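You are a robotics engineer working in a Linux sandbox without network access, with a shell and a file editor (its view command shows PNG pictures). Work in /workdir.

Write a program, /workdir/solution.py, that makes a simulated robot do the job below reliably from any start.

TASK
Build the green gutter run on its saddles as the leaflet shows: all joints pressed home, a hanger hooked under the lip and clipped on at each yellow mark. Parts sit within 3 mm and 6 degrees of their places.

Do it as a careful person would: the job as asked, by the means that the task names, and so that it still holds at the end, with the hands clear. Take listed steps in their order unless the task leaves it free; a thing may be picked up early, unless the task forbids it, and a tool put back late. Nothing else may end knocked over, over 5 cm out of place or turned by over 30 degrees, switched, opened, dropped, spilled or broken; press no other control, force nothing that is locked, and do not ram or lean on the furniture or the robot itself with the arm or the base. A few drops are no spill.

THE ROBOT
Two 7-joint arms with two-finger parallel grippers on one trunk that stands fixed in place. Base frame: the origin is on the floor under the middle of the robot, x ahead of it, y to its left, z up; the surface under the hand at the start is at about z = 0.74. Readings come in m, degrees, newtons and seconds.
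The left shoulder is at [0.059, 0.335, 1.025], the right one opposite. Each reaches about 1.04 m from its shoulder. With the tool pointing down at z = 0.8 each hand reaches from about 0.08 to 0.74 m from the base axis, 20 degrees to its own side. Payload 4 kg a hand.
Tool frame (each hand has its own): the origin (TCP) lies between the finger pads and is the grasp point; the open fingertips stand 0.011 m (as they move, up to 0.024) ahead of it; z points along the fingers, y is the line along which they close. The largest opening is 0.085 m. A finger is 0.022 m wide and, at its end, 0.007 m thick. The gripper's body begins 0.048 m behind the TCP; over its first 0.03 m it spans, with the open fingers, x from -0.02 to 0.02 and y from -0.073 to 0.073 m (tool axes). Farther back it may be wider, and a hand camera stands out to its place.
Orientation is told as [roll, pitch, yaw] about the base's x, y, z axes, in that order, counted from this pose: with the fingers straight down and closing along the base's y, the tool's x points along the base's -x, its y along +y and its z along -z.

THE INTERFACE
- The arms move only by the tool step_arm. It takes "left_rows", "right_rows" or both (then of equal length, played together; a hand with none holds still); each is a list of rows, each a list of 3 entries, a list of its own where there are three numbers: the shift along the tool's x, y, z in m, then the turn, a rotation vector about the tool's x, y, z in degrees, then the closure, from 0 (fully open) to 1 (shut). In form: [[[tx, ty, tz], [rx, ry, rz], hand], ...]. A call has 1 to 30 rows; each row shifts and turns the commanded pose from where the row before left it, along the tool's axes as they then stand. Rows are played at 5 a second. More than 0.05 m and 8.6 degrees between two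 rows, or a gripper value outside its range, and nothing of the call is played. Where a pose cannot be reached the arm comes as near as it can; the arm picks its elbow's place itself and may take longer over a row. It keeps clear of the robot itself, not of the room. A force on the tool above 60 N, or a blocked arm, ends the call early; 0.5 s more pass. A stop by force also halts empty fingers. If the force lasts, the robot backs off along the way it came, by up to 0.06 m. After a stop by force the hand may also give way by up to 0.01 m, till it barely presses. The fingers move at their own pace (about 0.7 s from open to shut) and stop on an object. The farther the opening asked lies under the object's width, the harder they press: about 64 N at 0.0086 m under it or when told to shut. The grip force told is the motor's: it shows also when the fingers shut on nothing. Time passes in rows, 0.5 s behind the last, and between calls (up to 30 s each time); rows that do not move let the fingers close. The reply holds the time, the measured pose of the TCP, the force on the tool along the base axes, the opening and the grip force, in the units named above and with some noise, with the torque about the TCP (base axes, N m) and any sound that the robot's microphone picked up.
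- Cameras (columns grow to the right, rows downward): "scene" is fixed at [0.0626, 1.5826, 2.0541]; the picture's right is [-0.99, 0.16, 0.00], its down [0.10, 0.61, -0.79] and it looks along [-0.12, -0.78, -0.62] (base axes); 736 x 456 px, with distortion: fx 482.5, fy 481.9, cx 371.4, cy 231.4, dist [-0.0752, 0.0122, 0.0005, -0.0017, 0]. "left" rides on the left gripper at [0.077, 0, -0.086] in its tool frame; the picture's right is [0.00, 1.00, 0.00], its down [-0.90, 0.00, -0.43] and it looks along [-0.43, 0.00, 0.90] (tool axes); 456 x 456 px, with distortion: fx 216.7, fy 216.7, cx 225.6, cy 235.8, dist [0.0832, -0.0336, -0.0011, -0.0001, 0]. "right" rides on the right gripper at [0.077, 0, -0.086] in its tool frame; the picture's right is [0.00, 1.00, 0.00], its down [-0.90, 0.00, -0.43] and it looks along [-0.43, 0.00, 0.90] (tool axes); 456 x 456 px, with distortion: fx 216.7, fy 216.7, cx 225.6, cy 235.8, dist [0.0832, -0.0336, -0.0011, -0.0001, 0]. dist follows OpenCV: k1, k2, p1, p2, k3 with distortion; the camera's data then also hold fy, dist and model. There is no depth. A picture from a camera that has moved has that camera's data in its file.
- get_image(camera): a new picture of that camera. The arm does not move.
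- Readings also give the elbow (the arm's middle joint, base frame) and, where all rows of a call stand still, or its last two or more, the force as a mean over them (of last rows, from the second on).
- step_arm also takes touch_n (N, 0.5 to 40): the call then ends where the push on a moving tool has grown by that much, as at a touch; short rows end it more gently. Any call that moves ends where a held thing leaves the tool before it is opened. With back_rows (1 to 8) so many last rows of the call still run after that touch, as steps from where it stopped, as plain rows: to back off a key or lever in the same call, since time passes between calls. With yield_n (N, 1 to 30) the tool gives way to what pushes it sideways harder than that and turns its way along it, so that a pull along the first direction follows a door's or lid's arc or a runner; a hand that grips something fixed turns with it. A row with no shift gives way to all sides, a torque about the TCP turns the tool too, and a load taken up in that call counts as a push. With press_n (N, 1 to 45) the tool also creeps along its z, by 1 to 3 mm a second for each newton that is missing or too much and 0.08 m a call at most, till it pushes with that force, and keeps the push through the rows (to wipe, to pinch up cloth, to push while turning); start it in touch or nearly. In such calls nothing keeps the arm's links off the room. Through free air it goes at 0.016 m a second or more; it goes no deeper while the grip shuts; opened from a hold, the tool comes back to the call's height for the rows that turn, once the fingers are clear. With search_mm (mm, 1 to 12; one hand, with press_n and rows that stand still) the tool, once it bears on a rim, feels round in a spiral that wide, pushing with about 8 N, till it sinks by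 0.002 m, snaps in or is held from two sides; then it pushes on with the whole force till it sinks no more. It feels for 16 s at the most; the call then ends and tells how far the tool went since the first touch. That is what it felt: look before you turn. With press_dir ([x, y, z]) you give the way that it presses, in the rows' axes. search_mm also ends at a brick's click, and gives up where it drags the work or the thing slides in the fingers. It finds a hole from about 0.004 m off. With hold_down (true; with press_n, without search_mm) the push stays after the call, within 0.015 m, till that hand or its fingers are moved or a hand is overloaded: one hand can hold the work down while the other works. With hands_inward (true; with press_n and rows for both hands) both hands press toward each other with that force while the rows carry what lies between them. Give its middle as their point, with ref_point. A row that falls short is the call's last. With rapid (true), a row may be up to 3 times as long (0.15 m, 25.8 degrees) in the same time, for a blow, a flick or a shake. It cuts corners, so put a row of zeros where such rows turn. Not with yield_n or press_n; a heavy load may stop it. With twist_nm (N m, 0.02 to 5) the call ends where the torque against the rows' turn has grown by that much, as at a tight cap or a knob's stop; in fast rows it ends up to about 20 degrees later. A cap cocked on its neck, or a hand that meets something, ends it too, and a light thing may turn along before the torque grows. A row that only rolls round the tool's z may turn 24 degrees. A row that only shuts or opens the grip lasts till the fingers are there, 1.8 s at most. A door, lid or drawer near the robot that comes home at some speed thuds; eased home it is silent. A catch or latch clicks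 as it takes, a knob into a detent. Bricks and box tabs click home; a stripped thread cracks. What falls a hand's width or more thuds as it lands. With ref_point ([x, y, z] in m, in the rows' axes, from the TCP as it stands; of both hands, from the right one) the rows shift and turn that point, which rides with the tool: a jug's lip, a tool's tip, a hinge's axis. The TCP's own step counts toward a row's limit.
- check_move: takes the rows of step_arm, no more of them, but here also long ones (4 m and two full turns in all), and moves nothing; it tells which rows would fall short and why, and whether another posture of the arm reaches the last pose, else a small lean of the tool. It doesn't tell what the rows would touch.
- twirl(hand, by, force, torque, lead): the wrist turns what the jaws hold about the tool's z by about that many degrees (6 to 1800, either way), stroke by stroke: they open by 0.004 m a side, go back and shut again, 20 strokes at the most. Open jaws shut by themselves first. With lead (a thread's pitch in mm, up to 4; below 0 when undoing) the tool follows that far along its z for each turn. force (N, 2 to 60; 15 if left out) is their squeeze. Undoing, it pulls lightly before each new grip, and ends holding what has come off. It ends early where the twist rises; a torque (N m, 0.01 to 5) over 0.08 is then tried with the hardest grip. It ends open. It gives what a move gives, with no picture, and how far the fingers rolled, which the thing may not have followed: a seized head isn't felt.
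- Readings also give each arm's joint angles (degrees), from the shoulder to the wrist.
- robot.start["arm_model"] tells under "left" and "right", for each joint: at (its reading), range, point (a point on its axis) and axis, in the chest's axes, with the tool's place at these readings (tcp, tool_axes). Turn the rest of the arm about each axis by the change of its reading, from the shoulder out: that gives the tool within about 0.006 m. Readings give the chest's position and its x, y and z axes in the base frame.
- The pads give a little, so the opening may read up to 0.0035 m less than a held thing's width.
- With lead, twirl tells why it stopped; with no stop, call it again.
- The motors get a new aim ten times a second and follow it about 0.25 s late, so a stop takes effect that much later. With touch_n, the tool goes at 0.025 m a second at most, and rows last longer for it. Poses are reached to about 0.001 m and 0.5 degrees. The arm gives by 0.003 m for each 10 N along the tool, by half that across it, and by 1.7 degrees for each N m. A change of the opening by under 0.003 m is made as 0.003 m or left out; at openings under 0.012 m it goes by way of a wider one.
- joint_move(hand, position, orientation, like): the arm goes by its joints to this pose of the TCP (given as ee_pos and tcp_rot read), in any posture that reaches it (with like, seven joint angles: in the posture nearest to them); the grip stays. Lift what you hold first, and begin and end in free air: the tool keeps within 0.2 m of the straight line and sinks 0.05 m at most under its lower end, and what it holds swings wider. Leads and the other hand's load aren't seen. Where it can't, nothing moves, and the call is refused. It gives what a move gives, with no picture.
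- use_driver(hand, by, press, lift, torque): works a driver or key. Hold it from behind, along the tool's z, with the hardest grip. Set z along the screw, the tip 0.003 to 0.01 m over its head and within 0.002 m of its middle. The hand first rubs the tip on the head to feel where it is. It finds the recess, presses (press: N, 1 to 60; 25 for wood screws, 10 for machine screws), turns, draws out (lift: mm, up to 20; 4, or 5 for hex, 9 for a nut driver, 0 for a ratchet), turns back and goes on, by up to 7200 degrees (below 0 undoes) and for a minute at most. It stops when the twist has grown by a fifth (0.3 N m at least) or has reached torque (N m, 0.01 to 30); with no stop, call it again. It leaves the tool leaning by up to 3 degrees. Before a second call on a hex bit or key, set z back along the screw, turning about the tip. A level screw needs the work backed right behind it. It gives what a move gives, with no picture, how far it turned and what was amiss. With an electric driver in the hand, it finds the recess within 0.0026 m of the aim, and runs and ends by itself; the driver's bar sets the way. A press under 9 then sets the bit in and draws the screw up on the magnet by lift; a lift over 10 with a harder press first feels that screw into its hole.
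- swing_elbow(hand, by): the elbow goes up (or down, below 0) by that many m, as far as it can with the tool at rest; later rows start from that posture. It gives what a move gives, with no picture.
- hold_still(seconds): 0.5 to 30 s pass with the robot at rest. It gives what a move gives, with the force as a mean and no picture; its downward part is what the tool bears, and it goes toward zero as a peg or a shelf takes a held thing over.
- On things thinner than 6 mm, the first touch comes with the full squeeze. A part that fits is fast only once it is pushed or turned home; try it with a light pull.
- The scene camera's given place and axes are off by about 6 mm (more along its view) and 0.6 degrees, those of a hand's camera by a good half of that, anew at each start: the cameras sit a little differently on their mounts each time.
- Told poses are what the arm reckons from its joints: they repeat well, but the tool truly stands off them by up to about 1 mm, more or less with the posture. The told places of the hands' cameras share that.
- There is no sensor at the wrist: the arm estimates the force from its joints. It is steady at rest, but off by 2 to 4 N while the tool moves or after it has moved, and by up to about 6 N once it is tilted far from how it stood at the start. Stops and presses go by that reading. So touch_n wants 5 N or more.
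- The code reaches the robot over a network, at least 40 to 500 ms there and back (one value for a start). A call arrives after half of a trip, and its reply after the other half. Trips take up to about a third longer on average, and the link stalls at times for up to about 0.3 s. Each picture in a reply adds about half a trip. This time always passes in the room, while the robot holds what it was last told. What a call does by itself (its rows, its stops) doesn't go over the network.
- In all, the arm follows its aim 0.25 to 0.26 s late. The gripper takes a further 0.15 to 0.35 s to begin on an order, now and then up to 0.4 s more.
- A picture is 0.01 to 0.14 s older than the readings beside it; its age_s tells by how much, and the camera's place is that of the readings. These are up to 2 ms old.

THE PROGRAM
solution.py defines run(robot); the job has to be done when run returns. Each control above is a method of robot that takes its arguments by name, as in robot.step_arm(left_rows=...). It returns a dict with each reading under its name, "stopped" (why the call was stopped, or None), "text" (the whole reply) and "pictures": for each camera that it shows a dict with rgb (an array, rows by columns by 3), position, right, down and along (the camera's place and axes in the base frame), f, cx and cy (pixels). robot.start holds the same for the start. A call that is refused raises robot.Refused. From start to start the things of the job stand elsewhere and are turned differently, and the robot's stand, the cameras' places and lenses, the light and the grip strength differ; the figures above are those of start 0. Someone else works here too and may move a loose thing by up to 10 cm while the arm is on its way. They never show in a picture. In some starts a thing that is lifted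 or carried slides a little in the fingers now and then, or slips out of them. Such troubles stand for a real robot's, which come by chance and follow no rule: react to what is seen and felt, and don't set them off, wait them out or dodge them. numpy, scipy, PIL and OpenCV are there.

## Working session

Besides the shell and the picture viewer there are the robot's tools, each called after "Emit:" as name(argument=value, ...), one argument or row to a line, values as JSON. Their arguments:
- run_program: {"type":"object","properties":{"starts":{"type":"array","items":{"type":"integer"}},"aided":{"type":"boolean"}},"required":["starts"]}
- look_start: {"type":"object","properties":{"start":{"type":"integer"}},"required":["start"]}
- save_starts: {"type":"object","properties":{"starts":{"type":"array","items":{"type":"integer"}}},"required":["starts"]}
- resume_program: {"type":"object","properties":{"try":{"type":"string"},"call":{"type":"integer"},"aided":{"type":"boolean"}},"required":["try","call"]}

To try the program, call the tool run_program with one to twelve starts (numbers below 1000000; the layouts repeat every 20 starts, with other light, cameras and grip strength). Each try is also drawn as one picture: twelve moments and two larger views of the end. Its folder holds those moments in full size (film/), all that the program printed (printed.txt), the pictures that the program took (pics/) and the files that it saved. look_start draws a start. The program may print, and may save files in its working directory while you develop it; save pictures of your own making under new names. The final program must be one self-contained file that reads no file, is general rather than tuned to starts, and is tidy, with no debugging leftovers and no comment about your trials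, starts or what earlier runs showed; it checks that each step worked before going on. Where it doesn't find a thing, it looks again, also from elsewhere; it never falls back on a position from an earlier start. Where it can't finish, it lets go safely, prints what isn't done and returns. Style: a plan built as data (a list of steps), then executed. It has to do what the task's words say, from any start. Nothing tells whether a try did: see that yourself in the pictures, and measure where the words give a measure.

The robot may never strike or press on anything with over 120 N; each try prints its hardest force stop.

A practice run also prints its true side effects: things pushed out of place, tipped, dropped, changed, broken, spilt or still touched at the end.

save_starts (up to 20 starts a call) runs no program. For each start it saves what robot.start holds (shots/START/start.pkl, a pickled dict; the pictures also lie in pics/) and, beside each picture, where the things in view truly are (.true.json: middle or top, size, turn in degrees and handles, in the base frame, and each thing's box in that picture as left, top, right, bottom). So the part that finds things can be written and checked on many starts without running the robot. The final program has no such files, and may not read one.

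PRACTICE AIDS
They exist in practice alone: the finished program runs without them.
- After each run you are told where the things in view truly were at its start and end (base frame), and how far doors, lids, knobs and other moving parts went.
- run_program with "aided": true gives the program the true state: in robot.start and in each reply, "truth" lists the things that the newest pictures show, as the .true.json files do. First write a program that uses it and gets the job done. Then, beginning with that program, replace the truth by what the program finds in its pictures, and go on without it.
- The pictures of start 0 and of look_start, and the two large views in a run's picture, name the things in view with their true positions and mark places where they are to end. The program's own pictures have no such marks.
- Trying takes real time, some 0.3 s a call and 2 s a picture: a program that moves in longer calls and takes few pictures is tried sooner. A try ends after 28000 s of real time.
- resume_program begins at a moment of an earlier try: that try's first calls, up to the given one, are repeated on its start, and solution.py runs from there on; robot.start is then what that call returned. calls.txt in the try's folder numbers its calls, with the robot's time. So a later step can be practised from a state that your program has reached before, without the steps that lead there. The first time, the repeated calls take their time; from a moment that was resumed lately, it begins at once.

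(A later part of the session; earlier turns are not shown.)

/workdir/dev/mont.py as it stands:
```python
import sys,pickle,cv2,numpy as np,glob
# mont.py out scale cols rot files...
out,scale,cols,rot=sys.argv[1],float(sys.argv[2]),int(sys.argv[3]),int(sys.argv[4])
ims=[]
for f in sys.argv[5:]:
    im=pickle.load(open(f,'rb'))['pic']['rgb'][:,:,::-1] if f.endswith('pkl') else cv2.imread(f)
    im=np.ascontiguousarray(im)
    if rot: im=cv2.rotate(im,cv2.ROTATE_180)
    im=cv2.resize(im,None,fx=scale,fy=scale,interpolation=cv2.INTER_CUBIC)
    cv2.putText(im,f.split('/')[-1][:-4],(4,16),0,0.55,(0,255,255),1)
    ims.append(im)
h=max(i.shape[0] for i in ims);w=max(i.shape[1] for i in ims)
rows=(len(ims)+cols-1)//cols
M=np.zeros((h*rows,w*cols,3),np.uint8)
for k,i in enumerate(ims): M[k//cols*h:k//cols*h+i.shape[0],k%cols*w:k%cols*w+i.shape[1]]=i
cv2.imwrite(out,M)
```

```bash
cd /workdir; cat runs/044_start7/log.txt | cut -c1-220
```

```text
[343]  l p[-173.2  296.8   22.3] r[0.0, 0.0, 180.0] F[ 0.6 -0.3  1.3] T[0.08, 0.26, 0.13] w55.6  
18.0
      strainer [24 15 22] 97.0 0  | outlet [ 24  15 -11] 158.0 0  | long [ 3 -5 45] -90.0 0 
[358] 55 l p[23.  14.7 54.8] r[-0.1, 0.0, 180.0] F[ 0.  -0.9  1.7] T[0.17, 0.21, 0.04] w54.0  
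      strainer [24 15 22] 97.0 0 
[362]  l p[ 22.8  14.7 189.3] r[-0.1, 0.0, 180.0] F[-0.7 -1.5 -1.9] T[0.08, 0.04, -0.09] w70.8  
      strainer [23 14 22] 97.0 0  | outlet [ 24  15 -11] 158.0 0  | long [ 3 -5 45] -90.0 0 
[370]  r p[  65.8 -334.5   71.7] r[-0.1, -0.2, -90.1] F[ 0.1  0.6 -0.6] T[0.24, 0.19, -0.13] w2.4  
[378]  l p[ 21.7 272.7  27.9] r[0.1, 0.0, 180.0] F[ 0.4 -3.  -1.8] T[0.03, 0.17, 0.05] w2.4  
      left-hand [  2 266  12] -180.0 90 
      left-hand [  3 176  45] 180.0 90  | long [ 3 -5 45] -90.0 0 
[384]  l p[ 22.5 157.7  60.5] r[-0.1, 0.0, 180.0] F[-2.7  1.1 -2.9] T[-0.04, -0.09, -0.17] w2.4  
[384]  r p[  65.9 -334.7   71.6] r[0.0, -0.2, -90.1] F[ 0.8 -2.1 -1.2] T[0.19, 0.24, 0.02] w2.4  
      left-hand [  3 152  44] 180.0 90  | long [ 3 -5 45] -90.0 0 
[385] 0 l p[ 22.7 157.5  61. ] r[-0.2, 0.1, -180.0] F[-2.4  3.7 -3. ] T[-0.04, -0.09, -0.17] w2.4  
[385]  r p[  66.3 -334.8   71.6] r[-0.1, -0.1, -90.1] F[ 0.5 -3.7 -1. ] T[0.25, 0.33, 0.05] w2.4  
[387] 1 l p[ 22.9 157.4  60.6] r[-0.3, 0.0, -179.9] F[-2.6  7.4 -3.1] T[-0.11, -0.02, -0.19] w2.4  
[387]  r p[  66.5 -335.    71.6] r[-0.3, -0.2, -90.1] F[-0.7 -8.7  0.3] T[0.37, 0.35, 0.12] w2.4  
[388] 2 l p[ 23.  157.3  60.7] r[-0.4, 0.0, -179.8] F[-2.4 11.9 -3. ] T[-0.02, 0.05, -0.22] w2.4  
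[388]  r p[  66.7 -335.2   71.6] r[-0.3, -0.2, -90.1] F[ -1.5 -11.9   0.9] T[0.45, 0.37, 0.16] w2.4  
[389] 3 l p[ 22.8 157.   60.6] r[-0.6, 0.0, -179.8] F[-1.8 14.6 -2.3] T[0.08, 0.1, -0.29] w2.4  
[389]  r p[  66.7 -335.2   71.6] r[-0.3, -0.3, -90.2] F[ -1.2 -15.2   1.2] T[0.48, 0.39, 0.23] w2.4  
[391] 4 l p[ 22.3 155.7  60.3] r[-0.6, -0.1, -179.7] F[-2.  18.1 -2.6] T[0.16, 0.23, -0.25] w2.4  heard: snap
[391]  r p[  66.9 -335.1   71.6] r[-0.5, -0.7, -90.2] F[ -2.9 -19.3   2.4] T[0.38, 0.44, 0.28] w2.4  heard: snap
[392] unl l p[ 22.5 156.   60. ] r[-0.1, 0.2, -180.0] F[-1.7 -0.8 -0.9] T[0.32, -0.05, 0.07] w2.4  
[392]  r p[  66.3 -335.2   71.6] r[-0.1, -0.7, -90.1] F[ 0.3 -1.5 -1.1] T[-0.05, 0.25, 0.06] w2.4  
      left-hand [  3 150  44] -180.0 90  | long [ 3 -6 45] -90.0 0  | hanger [  6 108  83] -90.0 1  | hanger [  6 -79  83] -90.0 1  | hanger [   6 -272   82] -90.0 0 
[403]  r p[  73.  -470.8   27.4] r[0.0, 0.2, -180.0] F[-0.5 -0.9 -0.8] T[0.38, 0.06, -0.32] w2.4  
      right-hand [  53 -465   12] 0.0 90 
      right-hand [   2 -379   45] 0.0 90  | short [   3 -263   45] 0.0 90 
[409]  l p[ 22.7 159.9  59.9] r[-0.2, 0.3, -180.0] F[0.  4.5 0.1] T[0.32, -0.12, -0.16] w2.4  
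[409]  r p[  22.5 -364.    60. ] r[0.4, -0.4, 179.8] F[-0.2 -8.2  0.7] T[0.3, 0.47, -0.17] w2.4  
      right-hand [   2 -358   40] 0.0 90  | short [   2 -259   45] 0.0 90 
[410] 0 l p[ 22.5 159.1  59.9] r[-0.2, 0.3, 180.0] F[-0.4  3.7  0.3] T[0.32, -0.11, -0.16] w2.4  
[410]  r p[  22.4 -364.8   59.7] r[0.2, -0.4, 179.9] F[-0.9 -3.3  0.5] T[0.11, 0.39, -0.17] w2.4  
[411] 1 l p[ 22.3 159.   60.2] r[-0.3, 0.3, -179.9] F[ 0.6  7.3 -0.2] T[0.29, 0.05, -0.21] w2.4  
[411]  r p[  22.6 -364.6   59.7] r[0.4, -0.4, 179.7] F[-1.9 -8.2  1.4] T[0.09, 0.3, -0.19] w2.4  
[413] 2 l p[ 22.2 158.4  60.3] r[-0.4, 0.3, -179.8] F[ 0.2 12.4  0.6] T[0.16, 0.07, -0.19] w2.4  
[413]  r p[  23.3 -364.9   59.6] r[0.6, -0.5, 179.5] F[ -1.7 -11.    2.8] T[-0.03, 0.36, -0.2] w2.4  
[414] 3 l p[ 22.1 154.6  59.9] r[-0.4, 0.3, -179.9] F[ 0.2 11.3  1.2] T[0.05, 0.07, -0.19] w2.4  
[414]  r p[  23.3 -360.5   59.7] r[0.3, -0.5, 179.8] F[  0.1 -12.1   2.6] T[0.4, 0.68, 0.03] w2.4  
[416] 4 l p[ 22.3 154.6  60.7] r[-0.5, 0.3, -179.8] F[ 0.8 16.4  0.8] T[0.05, 0.13, -0.29] w2.4  
[416]  r p[  23.6 -360.5   59.7] r[0.4, -0.5, 179.8] F[ -0.6 -18.    3.6] T[0.45, 0.68, 0.11] w2.4  
[417] 5 l p[ 22.3 154.6  60.6] r[-0.6, 0.3, -179.7] F[ 0.3 21.3  1.7] T[-0.05, 0.15, -0.37] w2.4  
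[417]  r p[  23.7 -360.3   59.6] r[0.6, -0.5, 179.7] F[ -0.9 -22.8   4.2] T[0.49, 0.67, 0.19] w2.4  
[418] 6 l p[ 21.7 154.3  60.8] r[-0.7, 0.3, -179.6] F[ 0.9 26.9  1.5] T[-0.06, 0.16, -0.43] w2.4  
[418]  r p[  23.8 -360.3   59.6] r[0.7, -0.6, 179.7] F[ -2.  -27.8   5.2] T[0.54, 0.63, 0.27] w2.8  
[420] 7 l p[ 21.9 154.2  60.9] r[-0.9, 0.3, -179.5] F[ 0.5 32.   1.9] T[-0.06, 0.09, -0.48] w2.4  
[420]  r p[  23.9 -360.3   59.5] r[0.8, -0.6, 179.6] F[ -4.  -32.3   6.6] T[0.59, 0.62, 0.31] w2.8  
[421] 8 l p[ 21.8 154.2  60.5] r[-0.9, 0.3, -179.5] F[ 0.4 35.1  1.9] T[-0.18, 0.19, -0.52] w2.8  
[421]  r p[  23.9 -360.3   59.5] r[0.9, -0.6, 179.5] F[ -4.2 -36.6   6.3] T[0.58, 0.49, 0.34] w2.8  
[422] 9 l p[ 21.8 154.1  60.7] r[-1.0, 0.3, -179.4] F[ 0.8 39.8  2. ] T[-0.21, 0.24, -0.63] w2.8  
[422]  r p[  24.  -360.3   59.4] r[1.0, -0.6, 179.5] F[ -4.8 -39.8   7.2] T[0.66, 0.56, 0.37] w2.8  
[424] 10 l p[ 21.2 153.9  61.2] r[-1.2, 0.3, -179.4] F[ 1.2 40.1  1.3] T[-0.16, 0.18, -0.48] w2.8  
[424]  r p[  24.1 -360.4   59.3] r[1.0, -0.7, 179.4] F[ -5.7 -43.    8.1] T[0.7, 0.6, 0.43] w2.8  
[425] 11 l p[ 21.2 154.   61.4] r[-1.4, 0.3, -179.5] F[ 1.6 41.3  1.1] T[-0.37, 0.17, -0.31] w2.8  
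[425]  r p[  24.2 -360.2   59.2] r[1.2, -0.7, 179.4] F[ -7.6 -47.9   9.3] T[0.82, 0.61, 0.43] w3.2  
[426] 12 l p[ 20.8 153.8  62. ] r[-1.7, 0.3, -179.6] F[ 2.3 42.8  1.7] T[-0.54, 0.24, -0.09] w2.8  
[426]  r p[  24.  -360.4   59. ] r[1.2, -0.7, 179.5] F[ -7.4 -47.8   9. ] T[0.85, 0.64, 0.44] w3.2  
[428] 13 l p[ 21.2 153.9  62. ] r[-1.0, 0.3, -179.7] F[1.  2.7 1.2] T[-0.47, 0.12, 0.01] w2.4 stopped in row 4 (left hand): the arm was blocked (hand on s 
[428]  r p[  24.3 -361.7   59. ] r[1.1, -0.9, 179.8] F[-0.7 -4.2  2.7] T[0.4, 0.32, 0.07] w2.4 stopped in row 4 (left hand): the arm was blocked (hand on s 
[429] unl l p[ 21.  154.2  62.1] r[-1.0, 0.3, -179.7] F[1.2 3.5 1.5] T[-0.5, 0.12, 0.02] w2.4  
[429]  r p[  24.4 -361.5   58.9] r[1.1, -0.9, 179.8] F[-0.7 -4.2  2.9] T[0.41, 0.34, 0.06] w2.4  
      right-hand [   4 -356   39] 0.0 89  | short [   3 -265   45] 0.0 90  | hanger [  4 105  85] -90.0 1  | hanger [  5 -81  84] -90.0 1  | hanger [   6 -273   82] -90.0 0 
[431]  l p[ 19.5 159.1  62.2] r[-1.0, 0.3, -179.8] F[1.6 1.4 1.2] T[-0.17, 0.16, 0.04] w2.4  
[431]  r p[  22.4 -356.5   58.9] r[1.1, -0.9, 179.8] F[-0.3 -3.8  4.2] T[0.27, 0.22, 0.11] w2.4  
[435]  l p[ 18.5 156.8 162.8] r[-2.2, 0.4, -179.8] F[ 1.7 -0.1  0.6] T[0.24, 0.13, -0.09] w16.0  
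[435]  r p[  21.8 -355.6  158.8] r[1.0, -0.8, 179.2] F[-0.7  0.6  0.8] T[-0.04, -0.03, 0.07] w16.0  
```

```bash
cd /workdir
python3 dev/mont.py pics/m.png 0.85 5 1 shots/{0,1,2,3,4,5,6,8,9,10,11,12,13,14,15,16,17,18,19}/pics/000_left.png shots/2/pics/000_right.png
```

```text
(no output)
```

View /workdir/pics/m.png

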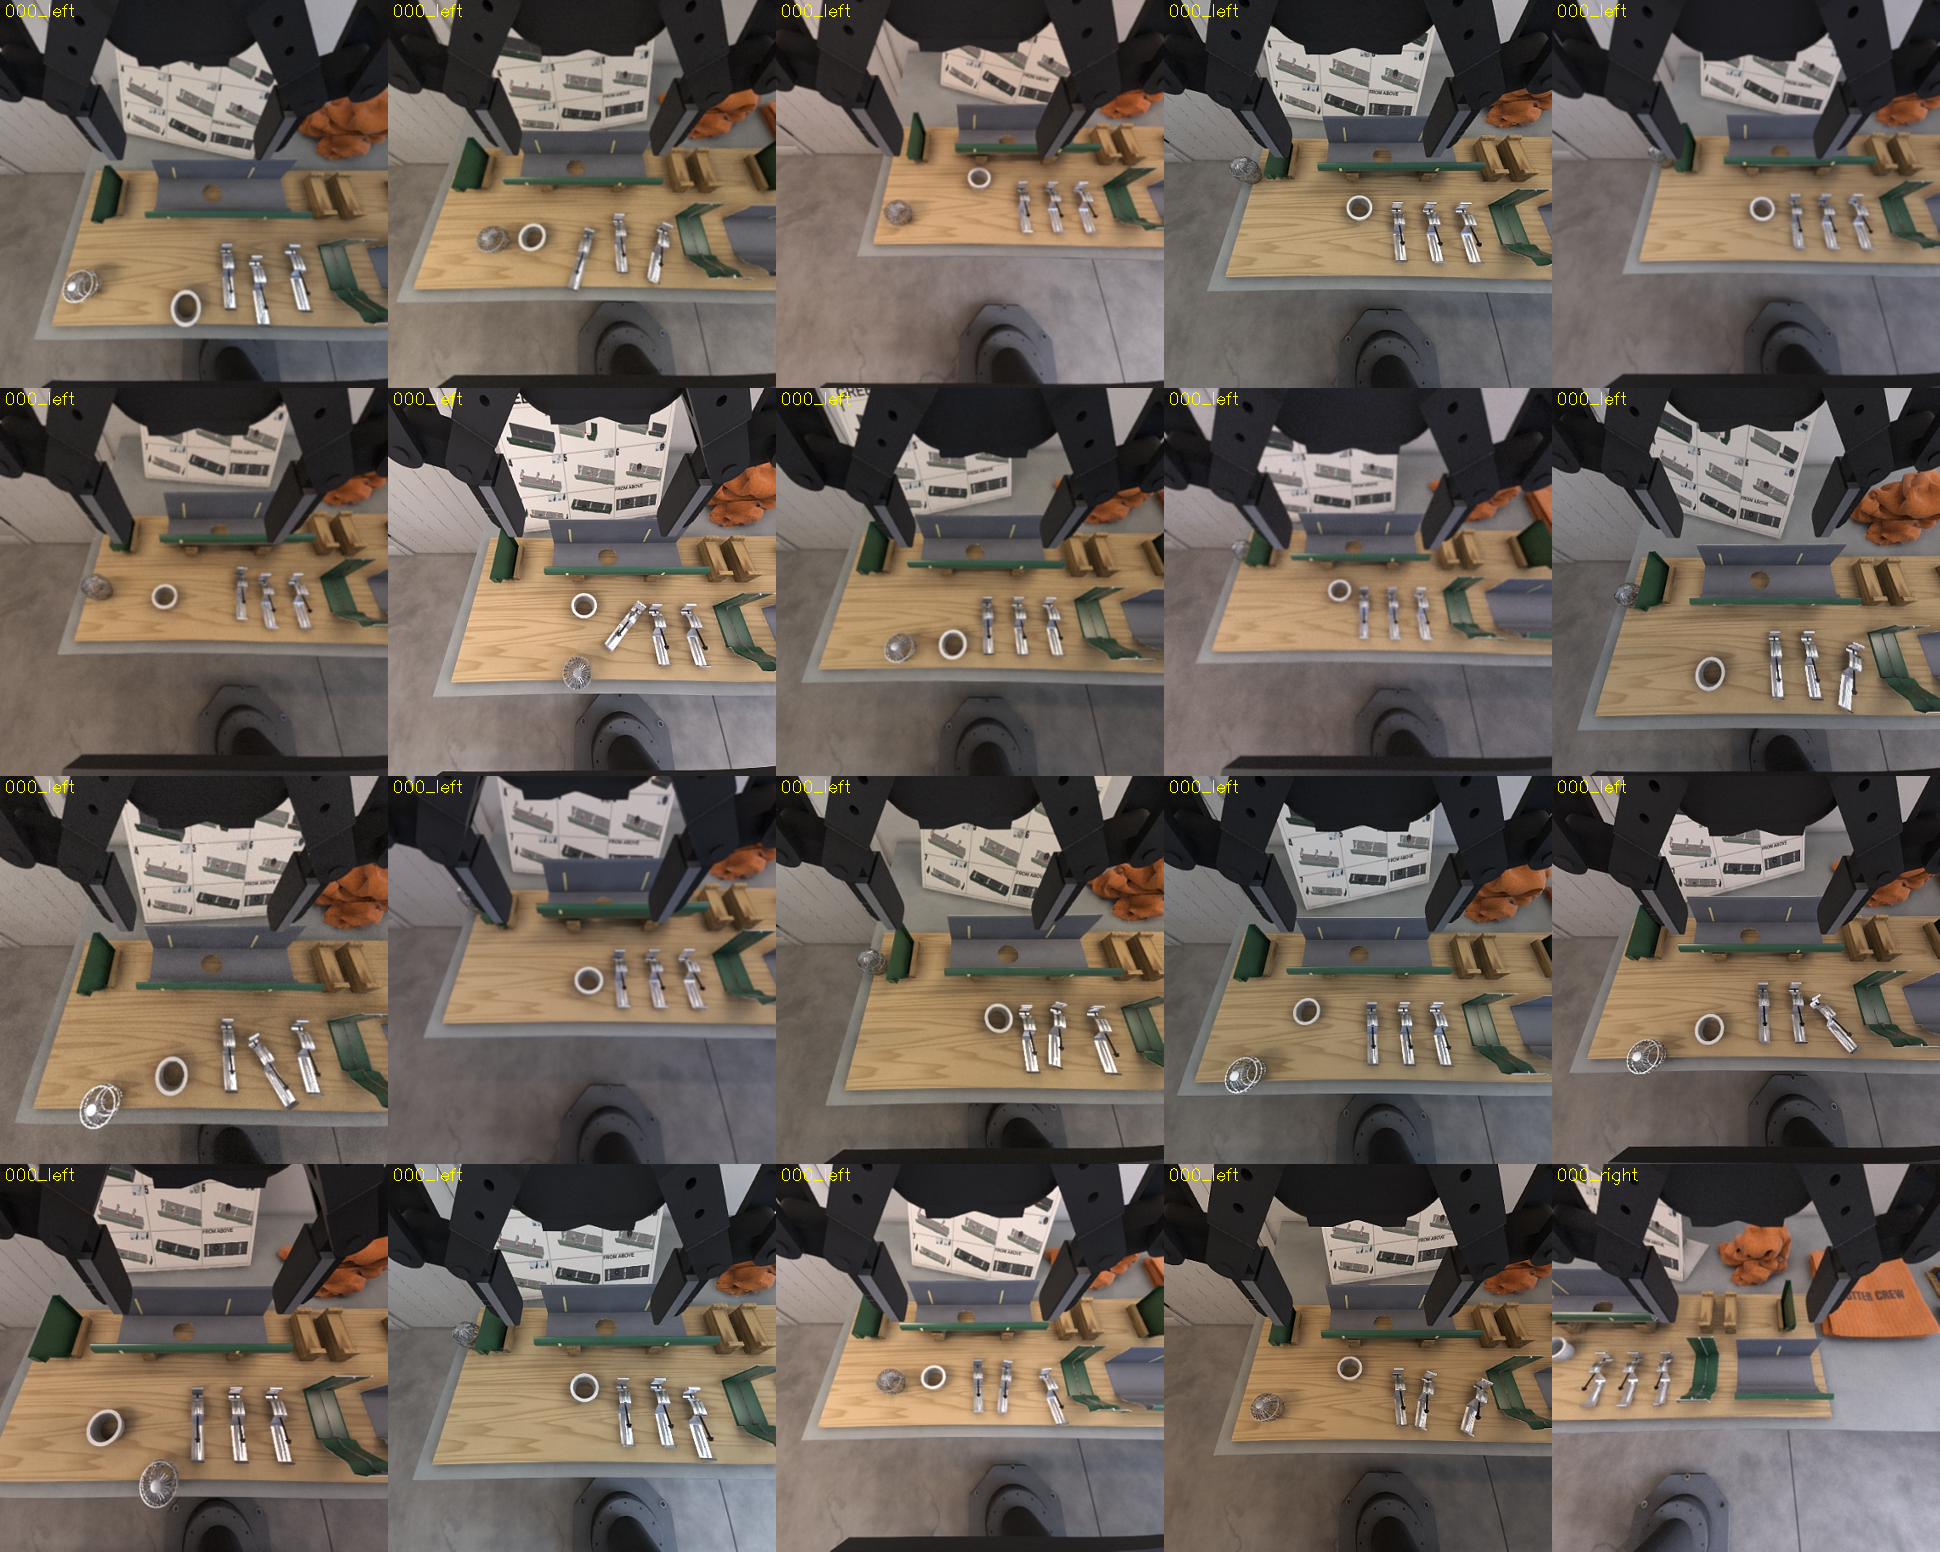

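```bash
cd /workdir; python3 dev/mont.py pics/m.png 1.4 3 0 runs/004_start7/{j_top,j_y90,s_end1,rc_in,rc_top,sad_top}.pkl
```

```text
(no output)
```

View /workdir/pics/m.png

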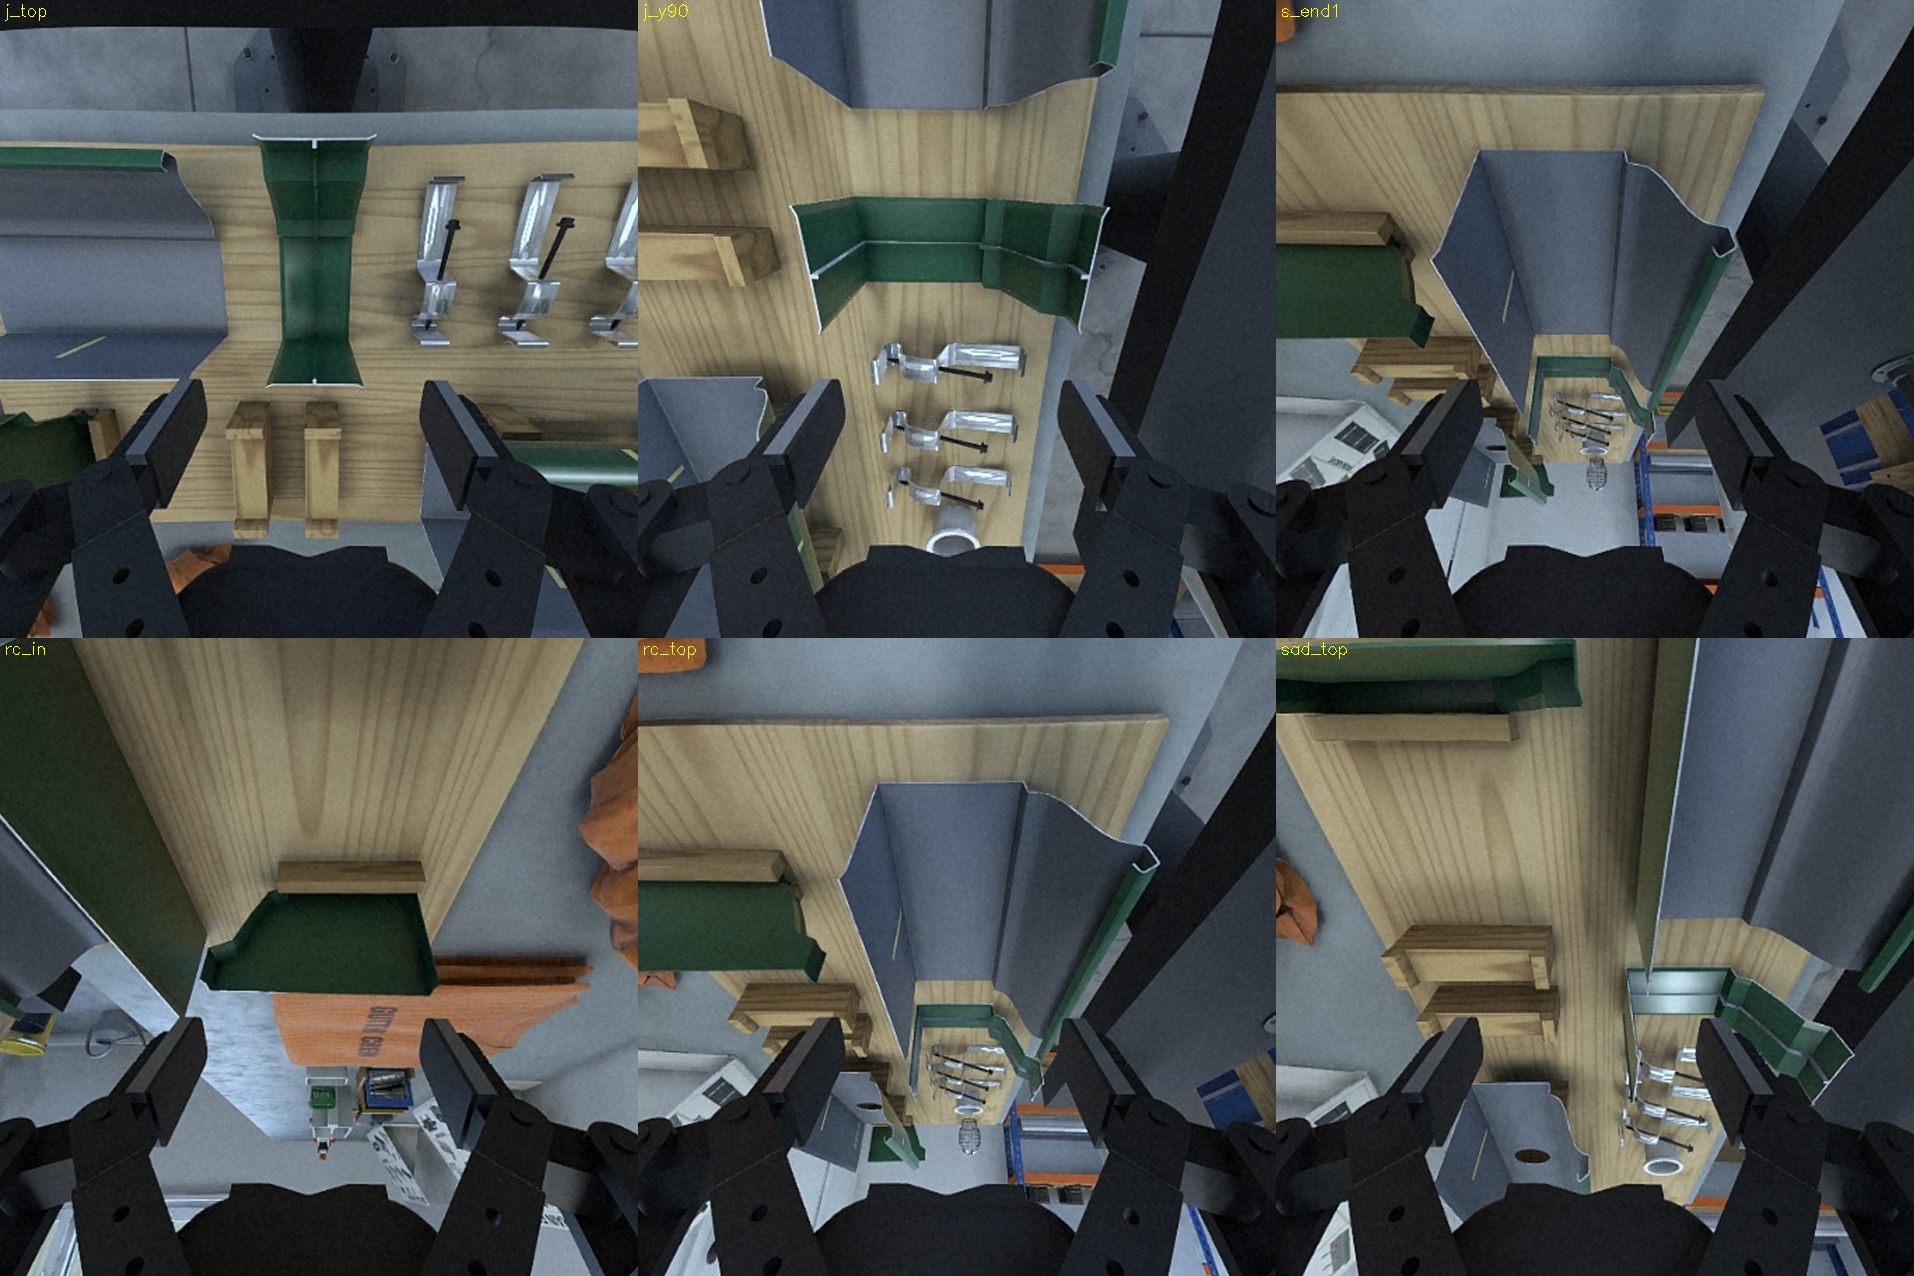

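```bash
cd /workdir; ls; ls dev; cat dev/core.py
```

```text
dev
pics
runs
shots
solution.py
start0
tab.py
tab.txt
tab2.py
base.py
c1.py
core.py
dbg.py
e1.py
e10.py
e11.py
e12.py
e13.py
e14.py
e15.py
e16.py
e17.py
e18.py
e19.py
e2.py
e20.py
e21.py
e22.py
e23.py
e24.py
e25.py
e26.py
e27.py
e28.py
e29.py
e3.py
e30.py
e31.py
e32.py
e4.py
e5.py
e6.py
e7.py
e8.py
e9.py
fix7.pkl
m1.py
m2.py
m3.py
mont.py
plane.py
vis.py
import numpy as np
import cv2
from scipy.spatial.transform import Rotation as Rot

SIDES = ("left", "right")
DOWN = np.diag([-1.0, 1.0, -1.0])
OPEN = 85.0


def vec(*a):
    return np.array(a, float)


def turn(axis, degrees):
    """Rotation about a base axis ('x', 'y' or 'z')."""
    return Rot.from_euler(axis, degrees, degrees=True).as_matrix()


def tool(yaw, about_x=0.0, about_y=0.0):
    """Fingers down at this yaw, then leaned about the base's x and y."""
    return turn("y", about_y) @ turn("x", about_x) @ turn("z", yaw) @ DOWN


def angle_between(a, b):
    return np.degrees(Rot.from_matrix(a.T @ b).magnitude())


class Arm:
    """One arm: what it reads and what it was last told. Lengths are in mm."""

    def __init__(self, rig, side):
        self.rig, self.side = rig, side
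        self.closure = 1.0 if self.read("grasp_force") > 5 else float(np.clip(1 - self.width / OPEN, 0, 1))
        self.zero = np.zeros(3)
        self.sync()

    def read(self, name):
        return self.rig.now[f"{self.side}_{name}"]

    @property
    def p(self):
        return 1000 * np.array(self.read("ee_pos"))

    @property
    def R(self):
        return Rot.from_euler("xyz", self.read("tcp_rot"), degrees=True).as_matrix() @ DOWN

    @property
    def width(self):
        return 1000 * self.read("gripper_width")

    @property
    def force(self):
        return np.array(self.read("wrist_force")) - self.zero

    def tare(self):
        self.zero = np.array(self.read("wrist_force"))

    def sync(self, share=1.0):
        """Draw the remembered aim toward the measured pose."""
        if share >= 1:
            self.aim_p, self.aim_R = self.p, self.R
            return
        self.aim_p = self.aim_p + share * (self.p - self.aim_p)
        rest = Rot.from_matrix(self.aim_R.T @ self.R).as_rotvec()
        self.aim_R = self.aim_R @ Rot.from_rotvec(share * rest).as_matrix()

    def poses(self, points, speed, spin):
        """One pose for each row of a way through (place, orientation) points."""
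        p, R, out = self.aim_p, self.aim_R, []
        for q, Q in points:
            q, Q = (p if q is None else np.asarray(q, float)), (R if Q is None else Q)
            rv = Rot.from_matrix(R.T @ Q).as_rotvec()
            n = int(np.ceil(max(np.linalg.norm(q - p) / speed, np.degrees(np.linalg.norm(rv)) / spin, 0.2) * 5))
            out += [(p + (q - p) * i / n, R @ Rot.from_rotvec(rv * i / n).as_matrix()) for i in range(1, n + 1)]
            p, R = q, Q
        return out

    def row_to(self, p, R):
        row = [(self.aim_R.T @ (p - self.aim_p) / 1000).tolist(),
               Rot.from_matrix(self.aim_R.T @ R).as_rotvec(degrees=True).tolist(), self.closure]
        self.aim_p, self.aim_R = p, R
        return row

    def go(self, *points, **how):
        return self.rig.go({self: points}, **how)

    def to(self, p=None, R=None, **how):
        return self.go((p, R), **how)

    def shift(self, d, **how):
        return self.to(self.aim_p + np.asarray(d, float), **{"free": False, **how})

    def jaws(self, width):
        self.closure = float(np.clip(1 - width / OPEN, 0, 1))
        return self.to(free=False)


class Rig:
    """Both arms, the cameras and the microphone."""

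    def __init__(self, robot):
        self.robot, self.now, self.sounds = robot, robot.start, []
        self.left, self.right = (Arm(self, side) for side in SIDES)

    def call(self, control, **arguments):
        self.now = getattr(self.robot, control)(**arguments)
        for line in self.now["text"].splitlines():
            if line.startswith("heard:"):
                self.sounds.append(line[6:].strip())
        return self.now

    def go(self, ways, speed=200.0, spin=40.0, rest=0, free=True, **how):
        """Move one or both arms; returns why it stopped early, or None."""
        tracks = {arm: arm.poses(points, speed, spin) for arm, points in ways.items()}
        n = max(len(t) for t in tracks.values()) + rest
        for first in range(0, n, 30):
            rows = {f"{arm.side}_rows": [arm.row_to(*t[min(i, len(t) - 1)]) for i in range(first, min(first + 30, n))]
                    for arm, t in tracks.items()}
            stopped = self.call("step_arm", **rows, **how)["stopped"]
            if stopped:
                for arm in tracks:
                    arm.sync()
                return stopped
        if free:
            for arm in tracks:
                near = np.linalg.norm(arm.p - arm.aim_p) < 3 and angle_between(arm.R, arm.aim_R) < 1.5
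                arm.sync(0.3 if near else 1.0)
        return None

    def shift(self, left, right, **how):
        return self.go({self.left: [(self.left.aim_p + left, None)],
                        self.right: [(self.right.aim_p + right, None)]}, free=False, **how)
```

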